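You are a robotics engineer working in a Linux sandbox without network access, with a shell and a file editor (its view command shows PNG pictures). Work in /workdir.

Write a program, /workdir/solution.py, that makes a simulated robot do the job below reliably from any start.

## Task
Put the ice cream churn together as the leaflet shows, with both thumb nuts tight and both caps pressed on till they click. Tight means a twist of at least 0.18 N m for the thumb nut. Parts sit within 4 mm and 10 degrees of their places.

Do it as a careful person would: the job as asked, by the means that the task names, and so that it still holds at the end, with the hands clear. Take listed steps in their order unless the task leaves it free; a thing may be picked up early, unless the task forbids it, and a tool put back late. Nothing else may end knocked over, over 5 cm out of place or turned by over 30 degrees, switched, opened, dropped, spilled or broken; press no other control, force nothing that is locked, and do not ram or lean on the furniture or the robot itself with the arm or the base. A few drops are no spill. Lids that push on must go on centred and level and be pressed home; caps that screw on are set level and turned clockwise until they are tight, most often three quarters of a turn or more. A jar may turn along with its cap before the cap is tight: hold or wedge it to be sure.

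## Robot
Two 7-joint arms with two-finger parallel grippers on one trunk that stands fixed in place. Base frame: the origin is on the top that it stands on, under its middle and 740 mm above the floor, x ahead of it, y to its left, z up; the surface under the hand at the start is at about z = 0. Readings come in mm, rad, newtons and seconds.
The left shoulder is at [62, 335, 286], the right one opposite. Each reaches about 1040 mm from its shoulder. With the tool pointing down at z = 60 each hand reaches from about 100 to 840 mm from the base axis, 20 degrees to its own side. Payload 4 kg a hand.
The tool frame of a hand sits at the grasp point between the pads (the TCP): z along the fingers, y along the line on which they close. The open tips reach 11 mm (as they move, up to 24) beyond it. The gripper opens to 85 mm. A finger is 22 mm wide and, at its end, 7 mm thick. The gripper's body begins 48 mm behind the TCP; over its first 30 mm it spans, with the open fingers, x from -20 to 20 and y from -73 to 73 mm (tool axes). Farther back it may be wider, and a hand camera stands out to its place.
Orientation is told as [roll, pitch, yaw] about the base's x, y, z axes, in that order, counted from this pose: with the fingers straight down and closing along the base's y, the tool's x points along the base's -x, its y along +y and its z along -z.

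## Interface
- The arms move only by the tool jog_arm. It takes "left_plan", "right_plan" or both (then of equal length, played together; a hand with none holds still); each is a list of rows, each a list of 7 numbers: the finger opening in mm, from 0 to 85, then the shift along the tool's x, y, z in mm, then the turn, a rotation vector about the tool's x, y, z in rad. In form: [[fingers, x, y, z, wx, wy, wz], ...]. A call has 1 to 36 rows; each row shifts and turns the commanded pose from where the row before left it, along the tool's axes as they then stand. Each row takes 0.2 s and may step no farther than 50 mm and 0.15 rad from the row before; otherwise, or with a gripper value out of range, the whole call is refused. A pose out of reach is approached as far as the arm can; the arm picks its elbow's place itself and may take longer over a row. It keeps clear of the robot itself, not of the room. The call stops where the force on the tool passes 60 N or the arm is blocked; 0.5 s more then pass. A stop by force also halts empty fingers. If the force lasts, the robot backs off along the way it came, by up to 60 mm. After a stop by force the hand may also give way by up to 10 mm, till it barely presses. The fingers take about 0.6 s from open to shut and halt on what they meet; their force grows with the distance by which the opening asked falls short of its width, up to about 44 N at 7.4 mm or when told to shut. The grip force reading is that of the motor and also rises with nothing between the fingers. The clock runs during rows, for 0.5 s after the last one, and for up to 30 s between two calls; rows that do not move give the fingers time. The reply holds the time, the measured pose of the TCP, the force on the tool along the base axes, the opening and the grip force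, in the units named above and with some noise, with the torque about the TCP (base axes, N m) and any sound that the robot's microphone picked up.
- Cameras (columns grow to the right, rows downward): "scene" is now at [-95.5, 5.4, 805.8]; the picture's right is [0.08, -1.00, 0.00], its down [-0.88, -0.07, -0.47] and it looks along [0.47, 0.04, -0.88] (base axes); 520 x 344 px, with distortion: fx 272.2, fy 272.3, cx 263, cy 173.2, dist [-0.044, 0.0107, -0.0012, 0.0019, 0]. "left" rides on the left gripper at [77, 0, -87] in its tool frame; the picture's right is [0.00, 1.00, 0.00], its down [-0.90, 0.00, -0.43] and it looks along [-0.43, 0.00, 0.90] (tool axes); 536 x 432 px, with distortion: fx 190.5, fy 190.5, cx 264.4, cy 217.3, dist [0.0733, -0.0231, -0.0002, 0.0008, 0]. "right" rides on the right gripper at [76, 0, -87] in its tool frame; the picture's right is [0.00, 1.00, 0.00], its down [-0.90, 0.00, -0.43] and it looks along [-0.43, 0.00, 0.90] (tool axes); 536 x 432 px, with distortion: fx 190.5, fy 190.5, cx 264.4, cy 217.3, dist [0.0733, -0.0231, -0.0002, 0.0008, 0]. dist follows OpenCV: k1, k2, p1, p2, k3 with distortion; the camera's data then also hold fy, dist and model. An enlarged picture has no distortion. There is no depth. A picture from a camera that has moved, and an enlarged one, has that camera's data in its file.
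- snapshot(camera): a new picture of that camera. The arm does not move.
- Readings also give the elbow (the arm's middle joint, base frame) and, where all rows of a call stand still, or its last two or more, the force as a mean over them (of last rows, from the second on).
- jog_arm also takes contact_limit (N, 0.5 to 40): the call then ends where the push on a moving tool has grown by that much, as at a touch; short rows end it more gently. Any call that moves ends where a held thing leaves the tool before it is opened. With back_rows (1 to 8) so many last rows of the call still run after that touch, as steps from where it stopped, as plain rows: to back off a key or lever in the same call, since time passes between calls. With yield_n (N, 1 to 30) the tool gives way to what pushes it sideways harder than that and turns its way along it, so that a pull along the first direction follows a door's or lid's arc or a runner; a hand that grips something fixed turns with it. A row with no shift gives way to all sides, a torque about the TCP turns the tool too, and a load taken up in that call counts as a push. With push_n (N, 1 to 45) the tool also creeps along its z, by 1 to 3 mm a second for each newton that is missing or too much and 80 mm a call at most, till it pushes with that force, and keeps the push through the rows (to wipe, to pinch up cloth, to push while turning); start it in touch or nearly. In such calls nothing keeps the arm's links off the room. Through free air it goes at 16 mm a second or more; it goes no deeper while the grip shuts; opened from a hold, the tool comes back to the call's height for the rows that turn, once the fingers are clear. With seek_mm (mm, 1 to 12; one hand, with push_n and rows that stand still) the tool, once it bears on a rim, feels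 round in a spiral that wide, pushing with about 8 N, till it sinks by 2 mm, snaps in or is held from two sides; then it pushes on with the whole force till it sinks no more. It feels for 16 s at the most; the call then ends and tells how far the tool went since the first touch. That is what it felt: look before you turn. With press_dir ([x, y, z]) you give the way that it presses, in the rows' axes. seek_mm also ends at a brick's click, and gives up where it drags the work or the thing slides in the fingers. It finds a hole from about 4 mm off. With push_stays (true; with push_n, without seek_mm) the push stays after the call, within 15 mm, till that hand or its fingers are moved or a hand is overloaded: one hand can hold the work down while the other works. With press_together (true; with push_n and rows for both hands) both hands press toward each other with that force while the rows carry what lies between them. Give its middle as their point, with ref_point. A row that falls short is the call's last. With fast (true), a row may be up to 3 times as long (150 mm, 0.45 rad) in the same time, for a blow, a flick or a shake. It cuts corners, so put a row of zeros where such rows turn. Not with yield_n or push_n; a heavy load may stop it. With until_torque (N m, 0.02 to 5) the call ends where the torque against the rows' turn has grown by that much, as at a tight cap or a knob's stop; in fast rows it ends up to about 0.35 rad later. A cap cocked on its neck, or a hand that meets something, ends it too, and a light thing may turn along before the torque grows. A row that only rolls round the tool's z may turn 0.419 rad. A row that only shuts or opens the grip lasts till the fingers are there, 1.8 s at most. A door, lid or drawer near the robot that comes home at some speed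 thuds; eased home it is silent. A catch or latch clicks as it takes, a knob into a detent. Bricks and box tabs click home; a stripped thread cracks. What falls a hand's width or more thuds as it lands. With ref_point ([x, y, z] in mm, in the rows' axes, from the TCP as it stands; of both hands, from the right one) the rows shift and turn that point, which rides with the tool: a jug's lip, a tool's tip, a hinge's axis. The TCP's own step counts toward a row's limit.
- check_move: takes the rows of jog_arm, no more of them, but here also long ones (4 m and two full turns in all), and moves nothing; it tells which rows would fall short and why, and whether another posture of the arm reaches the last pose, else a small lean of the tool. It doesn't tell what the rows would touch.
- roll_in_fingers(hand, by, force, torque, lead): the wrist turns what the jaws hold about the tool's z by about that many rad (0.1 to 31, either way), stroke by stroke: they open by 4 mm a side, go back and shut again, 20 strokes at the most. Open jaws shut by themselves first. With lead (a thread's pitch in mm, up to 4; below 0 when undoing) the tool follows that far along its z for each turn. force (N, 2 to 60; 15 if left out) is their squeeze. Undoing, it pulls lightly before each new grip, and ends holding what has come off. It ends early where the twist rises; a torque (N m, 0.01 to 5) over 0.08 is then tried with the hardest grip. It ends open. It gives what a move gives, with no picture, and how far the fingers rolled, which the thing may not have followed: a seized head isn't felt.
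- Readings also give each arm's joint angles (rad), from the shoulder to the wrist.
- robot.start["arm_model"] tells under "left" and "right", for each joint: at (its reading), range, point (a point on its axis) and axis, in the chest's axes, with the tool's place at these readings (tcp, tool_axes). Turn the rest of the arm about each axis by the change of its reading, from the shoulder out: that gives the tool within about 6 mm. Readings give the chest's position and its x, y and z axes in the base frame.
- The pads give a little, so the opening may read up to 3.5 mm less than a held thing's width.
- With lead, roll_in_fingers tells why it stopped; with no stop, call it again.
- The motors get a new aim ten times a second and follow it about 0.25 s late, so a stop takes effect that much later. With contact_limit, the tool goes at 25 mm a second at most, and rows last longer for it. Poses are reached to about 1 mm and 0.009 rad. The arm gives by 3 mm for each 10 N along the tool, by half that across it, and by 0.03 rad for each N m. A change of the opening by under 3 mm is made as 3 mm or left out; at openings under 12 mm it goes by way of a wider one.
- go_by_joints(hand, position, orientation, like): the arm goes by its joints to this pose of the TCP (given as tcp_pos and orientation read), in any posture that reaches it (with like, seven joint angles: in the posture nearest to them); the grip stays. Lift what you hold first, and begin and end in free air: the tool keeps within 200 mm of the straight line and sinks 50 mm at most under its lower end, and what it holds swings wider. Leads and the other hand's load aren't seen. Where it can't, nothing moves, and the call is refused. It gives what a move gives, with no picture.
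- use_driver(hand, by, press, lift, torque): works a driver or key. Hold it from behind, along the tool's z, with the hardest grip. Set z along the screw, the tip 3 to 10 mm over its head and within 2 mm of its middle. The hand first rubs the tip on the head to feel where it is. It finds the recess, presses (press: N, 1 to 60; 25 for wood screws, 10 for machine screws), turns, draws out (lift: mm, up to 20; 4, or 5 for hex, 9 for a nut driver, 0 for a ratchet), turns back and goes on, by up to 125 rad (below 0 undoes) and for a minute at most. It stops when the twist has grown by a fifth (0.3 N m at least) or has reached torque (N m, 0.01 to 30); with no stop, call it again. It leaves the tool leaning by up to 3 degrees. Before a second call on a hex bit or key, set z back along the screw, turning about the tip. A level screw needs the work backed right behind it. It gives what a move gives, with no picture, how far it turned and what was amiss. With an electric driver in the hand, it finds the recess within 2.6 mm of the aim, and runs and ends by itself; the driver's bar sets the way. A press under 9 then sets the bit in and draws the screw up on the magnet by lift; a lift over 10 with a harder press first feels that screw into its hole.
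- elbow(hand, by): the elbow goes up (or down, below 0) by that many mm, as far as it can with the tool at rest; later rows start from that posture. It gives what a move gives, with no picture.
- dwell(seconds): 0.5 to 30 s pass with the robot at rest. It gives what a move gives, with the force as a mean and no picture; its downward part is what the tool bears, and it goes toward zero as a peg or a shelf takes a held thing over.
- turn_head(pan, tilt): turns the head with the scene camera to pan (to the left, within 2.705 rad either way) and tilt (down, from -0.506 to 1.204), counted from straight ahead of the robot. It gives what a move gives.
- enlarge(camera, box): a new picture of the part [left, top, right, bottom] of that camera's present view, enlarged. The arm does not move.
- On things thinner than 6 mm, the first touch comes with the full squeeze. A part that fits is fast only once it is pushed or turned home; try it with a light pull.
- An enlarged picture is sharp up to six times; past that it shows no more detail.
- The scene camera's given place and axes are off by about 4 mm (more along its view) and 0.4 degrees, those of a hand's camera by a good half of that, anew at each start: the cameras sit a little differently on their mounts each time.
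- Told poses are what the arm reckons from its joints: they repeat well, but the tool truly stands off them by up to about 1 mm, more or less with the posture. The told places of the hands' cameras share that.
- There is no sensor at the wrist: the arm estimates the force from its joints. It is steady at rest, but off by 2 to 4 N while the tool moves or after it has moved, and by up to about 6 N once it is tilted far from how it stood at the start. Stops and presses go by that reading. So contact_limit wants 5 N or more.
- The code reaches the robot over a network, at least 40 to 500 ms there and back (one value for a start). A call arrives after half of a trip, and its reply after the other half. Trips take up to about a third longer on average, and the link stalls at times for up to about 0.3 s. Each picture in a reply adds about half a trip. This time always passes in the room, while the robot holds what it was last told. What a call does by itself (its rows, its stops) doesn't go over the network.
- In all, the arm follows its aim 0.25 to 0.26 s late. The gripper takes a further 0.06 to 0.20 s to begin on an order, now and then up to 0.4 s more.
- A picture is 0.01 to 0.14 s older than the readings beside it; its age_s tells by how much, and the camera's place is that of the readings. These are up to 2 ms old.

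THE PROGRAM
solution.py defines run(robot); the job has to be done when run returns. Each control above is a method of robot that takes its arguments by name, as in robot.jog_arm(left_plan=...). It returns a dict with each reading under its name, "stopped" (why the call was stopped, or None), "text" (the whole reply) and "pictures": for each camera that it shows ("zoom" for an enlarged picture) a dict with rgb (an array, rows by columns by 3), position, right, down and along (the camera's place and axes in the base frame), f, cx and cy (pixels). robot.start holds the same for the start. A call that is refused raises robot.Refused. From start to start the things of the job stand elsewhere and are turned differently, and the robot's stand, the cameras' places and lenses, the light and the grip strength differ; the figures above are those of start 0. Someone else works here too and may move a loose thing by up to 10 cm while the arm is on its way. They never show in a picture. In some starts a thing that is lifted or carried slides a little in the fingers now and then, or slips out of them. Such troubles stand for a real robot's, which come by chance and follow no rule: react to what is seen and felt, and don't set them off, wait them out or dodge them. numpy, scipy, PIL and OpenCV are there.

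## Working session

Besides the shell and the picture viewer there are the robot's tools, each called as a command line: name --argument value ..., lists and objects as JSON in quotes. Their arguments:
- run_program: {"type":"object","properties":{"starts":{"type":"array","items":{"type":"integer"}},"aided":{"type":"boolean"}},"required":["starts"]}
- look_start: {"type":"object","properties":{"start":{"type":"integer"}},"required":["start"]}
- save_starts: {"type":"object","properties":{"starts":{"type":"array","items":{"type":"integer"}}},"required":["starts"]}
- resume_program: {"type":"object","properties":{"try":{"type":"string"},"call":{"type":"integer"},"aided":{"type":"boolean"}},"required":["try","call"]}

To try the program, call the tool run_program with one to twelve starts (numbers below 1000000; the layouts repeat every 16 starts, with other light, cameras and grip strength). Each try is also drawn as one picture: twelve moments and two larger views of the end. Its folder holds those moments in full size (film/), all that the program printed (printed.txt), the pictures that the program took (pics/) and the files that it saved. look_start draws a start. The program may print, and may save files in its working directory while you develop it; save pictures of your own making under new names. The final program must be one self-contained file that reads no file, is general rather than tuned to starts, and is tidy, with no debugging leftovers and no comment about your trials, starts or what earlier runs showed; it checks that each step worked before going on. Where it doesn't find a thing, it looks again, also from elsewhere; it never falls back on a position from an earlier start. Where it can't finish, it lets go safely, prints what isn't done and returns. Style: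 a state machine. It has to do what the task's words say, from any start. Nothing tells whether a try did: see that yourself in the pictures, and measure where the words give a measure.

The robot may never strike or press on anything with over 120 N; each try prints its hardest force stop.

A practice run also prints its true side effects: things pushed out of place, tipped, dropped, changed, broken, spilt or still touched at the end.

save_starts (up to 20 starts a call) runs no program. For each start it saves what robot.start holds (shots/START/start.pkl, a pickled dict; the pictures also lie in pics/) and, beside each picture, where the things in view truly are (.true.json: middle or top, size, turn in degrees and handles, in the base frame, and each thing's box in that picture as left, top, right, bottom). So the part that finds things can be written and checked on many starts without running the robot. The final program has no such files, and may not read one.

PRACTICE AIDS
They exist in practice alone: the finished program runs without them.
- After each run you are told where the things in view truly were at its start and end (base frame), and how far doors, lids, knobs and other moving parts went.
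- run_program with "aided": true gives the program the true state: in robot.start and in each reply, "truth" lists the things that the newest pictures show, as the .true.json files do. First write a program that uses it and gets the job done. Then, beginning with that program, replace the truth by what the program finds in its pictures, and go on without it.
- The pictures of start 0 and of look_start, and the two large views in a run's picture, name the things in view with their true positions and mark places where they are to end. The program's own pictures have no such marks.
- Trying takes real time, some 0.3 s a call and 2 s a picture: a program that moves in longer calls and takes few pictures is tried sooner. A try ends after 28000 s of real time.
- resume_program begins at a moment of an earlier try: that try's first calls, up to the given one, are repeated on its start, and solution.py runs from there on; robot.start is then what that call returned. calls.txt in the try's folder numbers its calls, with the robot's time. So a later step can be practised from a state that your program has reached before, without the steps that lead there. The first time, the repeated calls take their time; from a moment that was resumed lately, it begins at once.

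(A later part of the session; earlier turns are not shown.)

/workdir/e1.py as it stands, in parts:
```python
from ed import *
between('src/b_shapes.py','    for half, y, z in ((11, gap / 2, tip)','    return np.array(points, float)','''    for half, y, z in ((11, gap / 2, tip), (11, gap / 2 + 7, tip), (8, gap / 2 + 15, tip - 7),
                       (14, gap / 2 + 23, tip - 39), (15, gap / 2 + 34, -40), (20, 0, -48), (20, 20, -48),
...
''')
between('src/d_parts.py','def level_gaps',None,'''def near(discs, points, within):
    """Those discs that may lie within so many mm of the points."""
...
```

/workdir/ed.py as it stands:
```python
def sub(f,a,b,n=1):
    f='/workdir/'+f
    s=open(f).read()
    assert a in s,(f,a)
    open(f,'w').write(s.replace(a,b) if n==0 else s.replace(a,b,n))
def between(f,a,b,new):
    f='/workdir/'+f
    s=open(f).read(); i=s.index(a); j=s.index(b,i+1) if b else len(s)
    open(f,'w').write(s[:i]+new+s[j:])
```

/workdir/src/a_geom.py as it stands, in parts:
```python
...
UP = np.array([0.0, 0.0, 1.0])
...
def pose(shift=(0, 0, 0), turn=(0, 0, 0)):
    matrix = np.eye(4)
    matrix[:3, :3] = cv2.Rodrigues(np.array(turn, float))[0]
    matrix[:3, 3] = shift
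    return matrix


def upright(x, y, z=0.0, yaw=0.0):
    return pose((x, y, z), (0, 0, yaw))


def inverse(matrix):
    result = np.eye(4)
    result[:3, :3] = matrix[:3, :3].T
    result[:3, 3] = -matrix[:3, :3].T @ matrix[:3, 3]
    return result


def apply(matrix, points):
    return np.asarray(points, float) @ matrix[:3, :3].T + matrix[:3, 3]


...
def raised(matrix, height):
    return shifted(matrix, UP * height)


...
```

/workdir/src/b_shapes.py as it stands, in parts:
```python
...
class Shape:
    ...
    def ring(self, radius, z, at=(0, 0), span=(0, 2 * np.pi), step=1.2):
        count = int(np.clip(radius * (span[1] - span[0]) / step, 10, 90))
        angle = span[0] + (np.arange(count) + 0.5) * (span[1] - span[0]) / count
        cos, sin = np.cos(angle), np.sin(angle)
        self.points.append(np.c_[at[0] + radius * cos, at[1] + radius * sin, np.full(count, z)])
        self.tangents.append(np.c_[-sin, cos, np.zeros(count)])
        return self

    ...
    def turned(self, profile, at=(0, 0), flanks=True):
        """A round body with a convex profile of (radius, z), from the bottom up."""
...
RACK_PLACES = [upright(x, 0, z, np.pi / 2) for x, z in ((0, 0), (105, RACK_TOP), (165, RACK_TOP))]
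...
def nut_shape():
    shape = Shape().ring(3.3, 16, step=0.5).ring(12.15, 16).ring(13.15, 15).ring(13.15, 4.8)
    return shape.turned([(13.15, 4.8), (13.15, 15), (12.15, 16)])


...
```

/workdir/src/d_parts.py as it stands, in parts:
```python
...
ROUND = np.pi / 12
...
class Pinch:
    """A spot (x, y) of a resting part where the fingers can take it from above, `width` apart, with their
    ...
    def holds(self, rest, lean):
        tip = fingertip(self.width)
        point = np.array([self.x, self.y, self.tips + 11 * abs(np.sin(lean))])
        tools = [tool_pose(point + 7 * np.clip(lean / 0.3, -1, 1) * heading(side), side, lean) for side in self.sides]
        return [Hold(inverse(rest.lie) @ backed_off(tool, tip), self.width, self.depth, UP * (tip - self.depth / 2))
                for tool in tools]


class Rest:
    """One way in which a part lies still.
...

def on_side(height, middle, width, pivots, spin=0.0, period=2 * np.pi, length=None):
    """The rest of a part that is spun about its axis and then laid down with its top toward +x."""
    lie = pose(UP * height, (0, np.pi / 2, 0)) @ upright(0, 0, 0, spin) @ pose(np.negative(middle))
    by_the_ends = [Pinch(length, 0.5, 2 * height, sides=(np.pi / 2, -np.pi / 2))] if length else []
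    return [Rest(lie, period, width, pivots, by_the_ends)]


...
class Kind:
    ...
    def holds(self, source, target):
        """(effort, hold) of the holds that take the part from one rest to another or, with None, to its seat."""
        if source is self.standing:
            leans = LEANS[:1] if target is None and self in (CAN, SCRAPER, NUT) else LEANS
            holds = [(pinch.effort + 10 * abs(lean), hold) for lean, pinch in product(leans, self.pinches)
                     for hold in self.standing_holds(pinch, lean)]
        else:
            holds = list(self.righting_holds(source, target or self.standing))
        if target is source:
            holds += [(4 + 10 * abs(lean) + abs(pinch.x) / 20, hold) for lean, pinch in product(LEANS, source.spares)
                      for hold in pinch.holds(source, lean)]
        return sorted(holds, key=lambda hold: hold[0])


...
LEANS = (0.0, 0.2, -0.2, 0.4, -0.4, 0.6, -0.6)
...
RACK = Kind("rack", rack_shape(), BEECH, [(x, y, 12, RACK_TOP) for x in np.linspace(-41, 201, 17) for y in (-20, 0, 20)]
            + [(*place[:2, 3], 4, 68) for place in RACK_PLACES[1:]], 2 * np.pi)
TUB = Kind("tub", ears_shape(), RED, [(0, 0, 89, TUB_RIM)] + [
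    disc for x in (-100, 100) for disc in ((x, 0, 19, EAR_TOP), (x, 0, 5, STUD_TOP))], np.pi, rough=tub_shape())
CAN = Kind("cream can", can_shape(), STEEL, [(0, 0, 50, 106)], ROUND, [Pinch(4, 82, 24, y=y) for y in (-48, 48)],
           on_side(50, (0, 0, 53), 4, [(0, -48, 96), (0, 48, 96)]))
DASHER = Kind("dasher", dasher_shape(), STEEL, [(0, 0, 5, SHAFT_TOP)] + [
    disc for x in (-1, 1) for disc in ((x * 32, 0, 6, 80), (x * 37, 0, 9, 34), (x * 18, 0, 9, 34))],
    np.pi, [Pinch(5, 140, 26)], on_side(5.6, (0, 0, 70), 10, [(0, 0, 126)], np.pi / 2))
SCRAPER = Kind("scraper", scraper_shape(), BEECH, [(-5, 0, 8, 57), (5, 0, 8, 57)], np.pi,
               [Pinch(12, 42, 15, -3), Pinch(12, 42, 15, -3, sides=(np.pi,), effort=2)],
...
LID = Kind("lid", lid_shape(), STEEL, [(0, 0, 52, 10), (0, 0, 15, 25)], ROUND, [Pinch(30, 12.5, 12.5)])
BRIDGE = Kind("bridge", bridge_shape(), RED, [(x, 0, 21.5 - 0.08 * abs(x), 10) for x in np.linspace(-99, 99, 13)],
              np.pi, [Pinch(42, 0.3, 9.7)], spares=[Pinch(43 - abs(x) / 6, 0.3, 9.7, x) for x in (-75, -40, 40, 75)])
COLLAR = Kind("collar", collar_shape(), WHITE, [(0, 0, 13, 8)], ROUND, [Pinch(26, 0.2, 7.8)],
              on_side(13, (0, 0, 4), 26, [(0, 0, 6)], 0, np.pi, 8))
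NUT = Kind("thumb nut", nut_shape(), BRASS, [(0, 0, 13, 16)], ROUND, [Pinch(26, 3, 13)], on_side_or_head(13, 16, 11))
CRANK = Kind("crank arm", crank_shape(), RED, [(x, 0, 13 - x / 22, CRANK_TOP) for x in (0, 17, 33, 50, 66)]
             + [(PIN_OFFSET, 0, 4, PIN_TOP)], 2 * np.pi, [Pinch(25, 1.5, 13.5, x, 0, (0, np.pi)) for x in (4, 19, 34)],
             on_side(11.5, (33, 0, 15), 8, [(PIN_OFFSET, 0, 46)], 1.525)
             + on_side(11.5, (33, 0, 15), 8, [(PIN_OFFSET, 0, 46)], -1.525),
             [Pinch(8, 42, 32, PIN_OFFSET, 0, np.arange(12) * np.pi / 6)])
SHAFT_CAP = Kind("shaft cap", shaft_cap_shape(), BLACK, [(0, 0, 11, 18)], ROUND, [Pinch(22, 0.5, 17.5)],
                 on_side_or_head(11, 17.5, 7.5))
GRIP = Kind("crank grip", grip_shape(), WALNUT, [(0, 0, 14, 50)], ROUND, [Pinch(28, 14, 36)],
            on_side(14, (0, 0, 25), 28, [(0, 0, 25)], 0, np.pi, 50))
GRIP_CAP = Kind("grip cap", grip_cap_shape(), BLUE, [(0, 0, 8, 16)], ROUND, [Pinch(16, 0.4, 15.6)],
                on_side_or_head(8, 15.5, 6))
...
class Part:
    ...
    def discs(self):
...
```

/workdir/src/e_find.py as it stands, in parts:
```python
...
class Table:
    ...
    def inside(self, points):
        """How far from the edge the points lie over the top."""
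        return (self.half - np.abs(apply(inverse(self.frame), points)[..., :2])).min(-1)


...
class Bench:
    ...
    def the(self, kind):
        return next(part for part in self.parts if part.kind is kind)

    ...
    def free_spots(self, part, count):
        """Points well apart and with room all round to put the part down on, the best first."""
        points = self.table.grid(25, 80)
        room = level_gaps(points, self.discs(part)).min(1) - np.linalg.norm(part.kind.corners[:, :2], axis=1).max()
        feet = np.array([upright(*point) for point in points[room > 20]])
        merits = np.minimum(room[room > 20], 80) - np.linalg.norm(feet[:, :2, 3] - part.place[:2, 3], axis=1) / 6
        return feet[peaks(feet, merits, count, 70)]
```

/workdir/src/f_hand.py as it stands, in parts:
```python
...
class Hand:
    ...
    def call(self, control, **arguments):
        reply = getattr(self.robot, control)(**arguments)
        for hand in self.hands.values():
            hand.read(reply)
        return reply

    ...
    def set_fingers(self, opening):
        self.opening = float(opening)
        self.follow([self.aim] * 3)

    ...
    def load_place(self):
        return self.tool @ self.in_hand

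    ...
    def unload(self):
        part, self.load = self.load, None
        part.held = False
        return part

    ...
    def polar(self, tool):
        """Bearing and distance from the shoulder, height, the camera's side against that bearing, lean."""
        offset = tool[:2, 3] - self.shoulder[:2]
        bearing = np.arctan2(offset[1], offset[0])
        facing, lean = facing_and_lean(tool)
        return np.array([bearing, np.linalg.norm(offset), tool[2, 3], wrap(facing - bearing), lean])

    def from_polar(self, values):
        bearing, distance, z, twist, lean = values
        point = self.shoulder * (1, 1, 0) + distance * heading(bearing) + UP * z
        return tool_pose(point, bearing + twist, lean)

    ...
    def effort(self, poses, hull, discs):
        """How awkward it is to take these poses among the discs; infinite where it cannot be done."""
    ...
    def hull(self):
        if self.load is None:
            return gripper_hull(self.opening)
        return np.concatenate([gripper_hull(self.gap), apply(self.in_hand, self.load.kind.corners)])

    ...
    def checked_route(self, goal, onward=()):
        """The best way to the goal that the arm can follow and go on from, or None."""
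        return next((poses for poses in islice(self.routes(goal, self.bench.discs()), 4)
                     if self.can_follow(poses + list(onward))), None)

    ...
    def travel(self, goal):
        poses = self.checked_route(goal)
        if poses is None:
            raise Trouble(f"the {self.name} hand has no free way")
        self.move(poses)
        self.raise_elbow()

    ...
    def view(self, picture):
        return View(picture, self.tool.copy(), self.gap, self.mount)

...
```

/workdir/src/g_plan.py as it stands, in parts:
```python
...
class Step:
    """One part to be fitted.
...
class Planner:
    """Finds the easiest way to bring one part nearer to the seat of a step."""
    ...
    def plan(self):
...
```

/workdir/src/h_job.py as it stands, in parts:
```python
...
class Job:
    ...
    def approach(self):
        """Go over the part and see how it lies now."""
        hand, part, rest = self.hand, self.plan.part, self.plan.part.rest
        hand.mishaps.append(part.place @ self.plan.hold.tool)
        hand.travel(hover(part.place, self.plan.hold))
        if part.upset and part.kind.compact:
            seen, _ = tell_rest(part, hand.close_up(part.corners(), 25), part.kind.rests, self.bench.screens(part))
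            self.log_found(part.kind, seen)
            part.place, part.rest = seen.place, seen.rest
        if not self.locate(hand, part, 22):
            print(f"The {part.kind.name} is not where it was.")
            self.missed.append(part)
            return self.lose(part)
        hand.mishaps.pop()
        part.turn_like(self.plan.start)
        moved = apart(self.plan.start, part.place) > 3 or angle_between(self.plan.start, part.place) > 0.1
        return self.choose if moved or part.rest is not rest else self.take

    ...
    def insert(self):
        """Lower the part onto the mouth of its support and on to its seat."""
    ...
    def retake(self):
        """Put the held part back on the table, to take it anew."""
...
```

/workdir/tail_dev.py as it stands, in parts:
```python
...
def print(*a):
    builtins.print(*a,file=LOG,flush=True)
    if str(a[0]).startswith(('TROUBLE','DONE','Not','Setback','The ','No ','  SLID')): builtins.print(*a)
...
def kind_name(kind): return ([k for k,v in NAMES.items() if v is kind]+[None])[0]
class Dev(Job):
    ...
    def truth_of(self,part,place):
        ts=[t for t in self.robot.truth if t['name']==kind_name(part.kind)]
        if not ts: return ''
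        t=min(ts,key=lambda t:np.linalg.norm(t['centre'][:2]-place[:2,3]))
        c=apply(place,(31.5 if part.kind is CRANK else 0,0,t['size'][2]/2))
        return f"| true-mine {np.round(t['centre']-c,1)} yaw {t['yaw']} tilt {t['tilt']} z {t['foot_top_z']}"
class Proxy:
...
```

View /workdir/m.png

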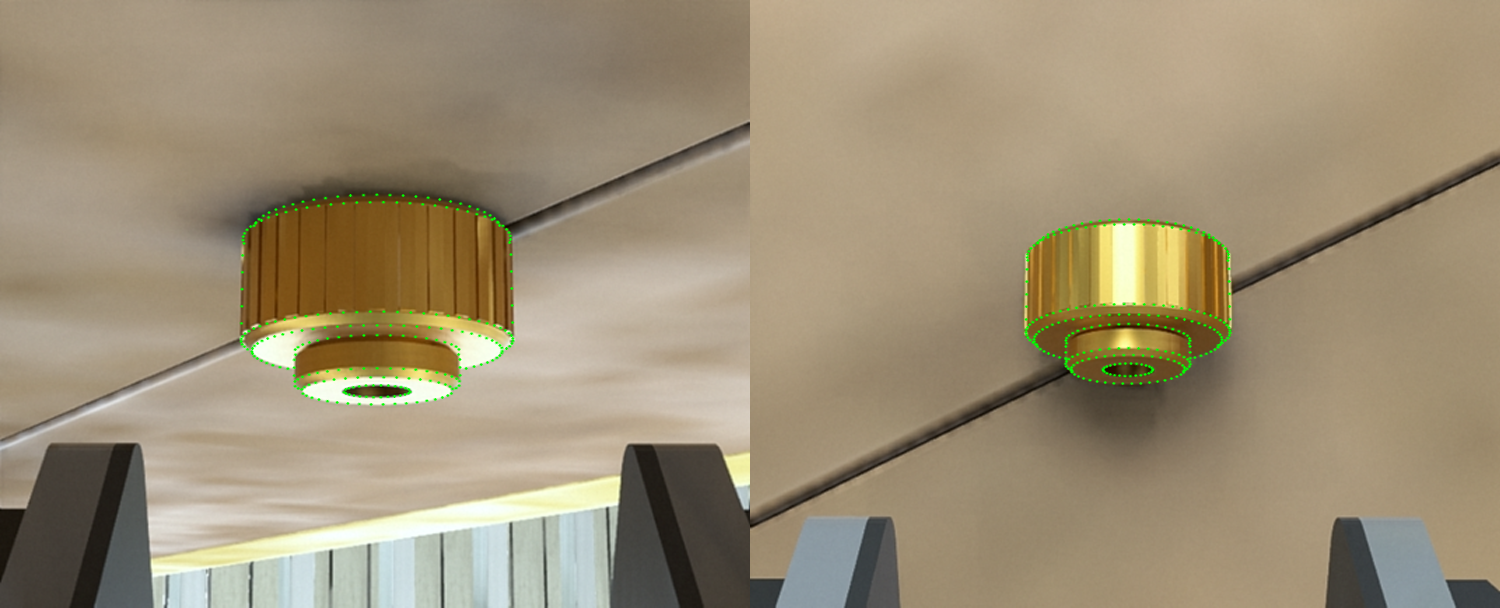

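```bash
cd /workdir && python3 - <<'E'
from ed import sub,between
sub('src/b_shapes.py','''    return shape.turned([(13.15, 4.8), (13.15, 15), (12.15, 16)])
''','''    shape.ring(3.2, 0, step=0.7).ring(7.3, 0).ring(8, 0.7).ring(8, 3.8).turned([(7.3, 0), (8, 0.7), (8, 3.8)])
    return shape.ring(12.1, 3.8).turned([(12.1, 3.8), (13.15, 4.8), (13.15, 15), (12.15, 16)])
''')
sub('src/d_parts.py','''def on_side(height, middle, width, pivots, spin=0.0, period=2 * np.pi, length=None):
    """The rest of a part that is spun about its axis and then laid down with its top toward +x."""
    lie = pose(UP * height, (0, np.pi / 2, 0)) @ upright(0, 0, 0, spin) @ pose(np.negative(middle))
    by_the_ends = [Pinch(length, 0.5, 2 * height, sides=(np.pi / 2, -np.pi / 2))] if length else []
    return [Rest(lie, period, width, pivots, by_the_ends)]
''','''def on_side(height, middle, width, pivots, spin=0.0, period=2 * np.pi, length=None, spares=()):
    """The rest of a part that is spun about its axis and then laid down with its top toward +x."""
    lie = pose(UP * height, (0, np.pi / 2, 0)) @ upright(0, 0, 0, spin) @ pose(np.negative(middle))
    by_the_ends = [Pinch(length, 0.5, 2 * height, sides=(np.pi / 2, -np.pi / 2))] if length else []
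    return [Rest(lie, period, width, pivots, [*by_the_ends, *spares])]
''')
sub('src/d_parts.py','''    np.pi, [Pinch(5, 140, 26)], on_side(5.6, (0, 0, 70), 10, [(0, 0, 126)], np.pi / 2))
''','''    np.pi, [Pinch(5, 140, 26)], on_side(5.6, (0, 0, 70), 10, [(0, 0, 126)], np.pi / 2, spares=[
        Pinch(10, 0.5, 10, x, y, (0, np.pi), abs(y) / 16) for x, y in ((-60, 0), (-12, 0), (25, 0), (-8, 32), (-8, -32))]))
''')
sub('src/d_parts.py','holds += [(4 + 10 * abs(lean) + abs(pinch.x) / 20, hold) for lean, pinch in product(LEANS, source.spares)\n                      for hold in pinch.holds(source, lean)]',
 'holds += [(4 + pinch.effort + 10 * abs(lean) + abs(pinch.x) / 20, hold)\n                      for lean, pinch in product(LEANS, source.spares) for hold in pinch.holds(source, lean)]')
sub('src/h_job.py','''            part.place, part.rest = seen.place, seen.rest
''','''            part.place, part.rest, part.upset = seen.place, seen.rest, self.plans % 4 != 3
''')
E
python3 - <<'E'
import sys; sys.path.insert(0,'/workdir')
from ed import sub
sub('src/h_job.py','''            part.place, part.rest, part.upset = seen.place, seen.rest, self.plans % 4 != 3
''','''            part.upset = seen.rest is not rest
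            part.place, part.rest = seen.place, seen.rest
''')
E
cat > tail_topple.py <<'E'

class Topple(Dev):
    """practice only: topple each part and have it righted again"""
    dropped=set()
    def carry(self):
        key=len(self.steps); hand=self.hand; part=hand.load
        if key not in self.dropped:
            self.dropped.add(key)
            for spot in self.bench.free_spots(part,12):
                st=hand.polar(spot); r=np.linalg.norm(part.kind.corners-apply(inverse(hand.in_hand),(0,0,0)),axis=1).max()
                tool=hand.from_polar(np.r_[st[:2],r+self.rng.uniform(25,70),self.rng.uniform(-1,1),self.rng.choice([-.85,1.0])])
                if self.bench.table.inside(spot[:3,3])>130 and hand.effort([tool],hand.hull(),self.bench.discs())<8 and hand.checked_route(tool):
                    hand.travel(tool); print('Setback TEST topple',part.kind.name); hand.opening=hand.hold.width+25; hand.call('jog_arm',**hand.plan([hand.aim]*4)); hand.set_fingers(0)
        print('DONE righted',part.kind.name,self.truth_of(part,hand.load_place()),'call',self.robot.calls)
        if part.kind is not DASHER: self.retake()
        else:
            self.plan=Planner(part,self.step,self.bench,[hand],hand).plan(); hand.travel(raised(self.bench.the(RACK).place@RACK_PLACES[0],60)@inverse(hand.in_hand)); hand.unload(); hand.set_fingers(40)
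        return self.advance
    def choose(self):
        nxt=super().choose()
        return self.advance if nxt==self.give_up else nxt
_tell=tell_rest
TELLS=[]
def tell_rest(part,view,rests,screens=()):
    out=_tell(part,view,rests,screens)
    if len(rests)>1 and Topple.job.steps and Topple.job.plan:
        ts=[t for t in Topple.job.robot.truth if t['name']==kind_name(part.kind)]
        TELLS.append((part.kind.name,part.place,part.kind.rests.index(part.rest),{k:x for k,x in view.__dict__.items() if k not in('blurred','picture')},out[0].place,part.kind.rests.index(out[0].rest),out[1],ts))
    return out
MOST_SETBACKS,MOST_PLANS=60,12
def run(robot):
    job=Topple.job=Topple(Proxy(robot)); job.rng=np.random.default_rng(int(robot.start['pictures']['scene']['rgb'].sum()))
    job.steps=[Step(k,TUB,(0,0,200),10,ROUND) for k in TOPPLE]
    try: job.run()
    finally: pickle.dump(job.records,open('records.pkl','wb')); pickle.dump(TELLS,open('tells.pkl','wb'))
TOPPLE=(SHAFT_CAP,GRIP_CAP,NUT,COLLAR,GRIP,SHAFT_CAP,GRIP_CAP,CRANK,BRIDGE,LID,CAN)
E
./build.sh tail_dev.py tail_topple.py && python3 lint.py; sed -n '/def approach/,/def take/p' src/h_job.py
```

```text
unknown attrs ['__dict__', 'dropped', 'records']
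unused attrs []
unused globals ['run', 'true_place']
long lines [740, 2197, 2199, 2209, 2210, 2212, 2216, 2219, 2222, 2244, 2261, 2262, 2263, 2264, 2268, 2279, 2283] lines 2287
    def approach(self):
        """Go over the part and see how it lies now."""
        hand, part, rest = self.hand, self.plan.part, self.plan.part.rest
        hand.mishaps.append(part.place @ self.plan.hold.tool)
        hand.travel(hover(part.place, self.plan.hold))
        if part.upset and part.kind.compact:
            seen, _ = tell_rest(part, hand.close_up(part.corners(), 25), part.kind.rests, self.bench.screens(part))
            self.log_found(part.kind, seen)
            part.upset = seen.rest is not rest
            part.place, part.rest = seen.place, seen.rest
        if not self.locate(hand, part, 22):
            print(f"The {part.kind.name} is not where it was.")
            self.missed.append(part)
            return self.lose(part)
        hand.mishaps.pop()
        part.turn_like(self.plan.start)
        moved = apart(self.plan.start, part.place) > 3 or angle_between(self.plan.start, part.place) > 0.1
        return self.choose if moved or part.rest is not rest else self.take

    def take(self):
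```

run_program --starts '[44]' --aided true

```text
start 44: the program ran to its end; ended at 9904 s after 4836 calls; force stops 0; side effects: none; picture: runs/043_start44/film.png
truly, at the start (base frame, mm): churn tub middle [426.0, 32.0, 81.0], turned -132.0 degrees; cream can middle [235.0, -64.0, 53.0], turned 93.0 degrees; dasher shaft middle [81.0, -81.0, 83.0], turned 45.0 degrees; can lid middle [207.0, 154.0, 13.0], turned 101.0 degrees; wooden scraper middle [198.0, -198.0, 51.0], turned 45.0 degrees; wooden scraper middle [156.0, -156.0, 51.0], turned 45.0 degrees; bridge bar middle [485.0, 401.0, 5.0], turned 36.0 degrees; bearing collar middle [380.0, 305.0, 4.0], turned 46.0 degrees; crank arm middle [682.0, 277.0, 37.0], turned 20.0 degrees; crank grip middle [562.0, 303.0, 25.0], turned -73.0 degrees; thumb nut middle [657.0, 454.0, 8.0], turned 40.0 degrees; thumb nut middle [321.0, 251.0, 8.0], turned 163.0 degrees; shaft cap middle [406.0, 240.0, 9.0], turned 56.0 degrees; grip cap middle [511.0, 270.0, 8.0], turned 174.0 degrees; leaflet middle [290.0, 524.0, 133.0], turned 50.0 degrees
truly, at the end (base frame, mm): 
ap slipped out of the left hand.
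The grip cap is not where it was.
The grip cap is not where it was.
The grip cap is not where it was.
The grip cap is not where it was.
The grip cap is not where it was.
The grip cap is not where it was.
The grip cap is not where it was.
No hand can take the grip cap.
Setback TEST topple thumb nut
Setback: the thumb nut slipped out of the left hand.
DONE righted thumb nut | true-mine [  0.3   0.3 -29.7] yaw -39.0 tilt 1 z [0.0, 16.0] call 1912
Setback TEST topple collar
Setback: the collar slipped out of the left hand.
DONE righted collar | true-mine [ -1.   -0.1 -30.1] yaw 174.0 tilt 180 z [0.0, 8.0] call 1965
Setback TEST topple crank grip
Setback: the crank grip slipped out of the left hand.
Setback: the crank grip is no longer where it was.
Setback: the crank grip is no longer where it was.
Setback: the crank grip is no longer where it was.
Setback: the crank grip is no longer where it was.
Setback: the crank grip is no longer where it was.
Setback: the crank grip is no longer where it was.
DONE righted crank grip  call 2183
Setback TEST topple shaft cap
Setback: the shaft cap slipped out of the left hand.
DONE righted shaft cap  call 2242
The grip cap is not where it was.
The grip cap is not where it was.
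The grip cap is not where it was.
The grip cap is not where it was.
The grip cap is not where it was.
The grip cap is not where it was.
The grip cap is not where it was.
The grip cap is not where it was.
The grip cap is not where it was.
No hand can take the grip cap.
Setback TEST topple crank arm
Setback: the crank arm slipped out of the left hand.
DONE righted crank arm  call 4630
Setback TEST topple bridge
Setback: the bridge slipped out of the left hand.
The bridge is not where it was.
DONE righted bridge  call 4691
  SLID bridge 0 0.44 0.78 [-0.6   0.69  7.46]
Setback TEST topple lid
Setback: the lid slipped out of the right hand.
DONE righted lid  call 4748
Setback: the right hand does not get up.
Setback: the right hand does not get up.
Setback: the right hand does not get up.
Setback: the right hand does not get up.
Setback: the right hand does not get up.
Setback: the right hand does not get up.
Setback: the right hand does not get up.
Setback: the right hand does not get up.
Setback: the right hand does not get up.
Setback: the right hand does not get up.
Setback: the right hand does not get up.
Setback: the right hand does not get up.
No hand can take the cream can.
Setback: the right hand does not get up.
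```

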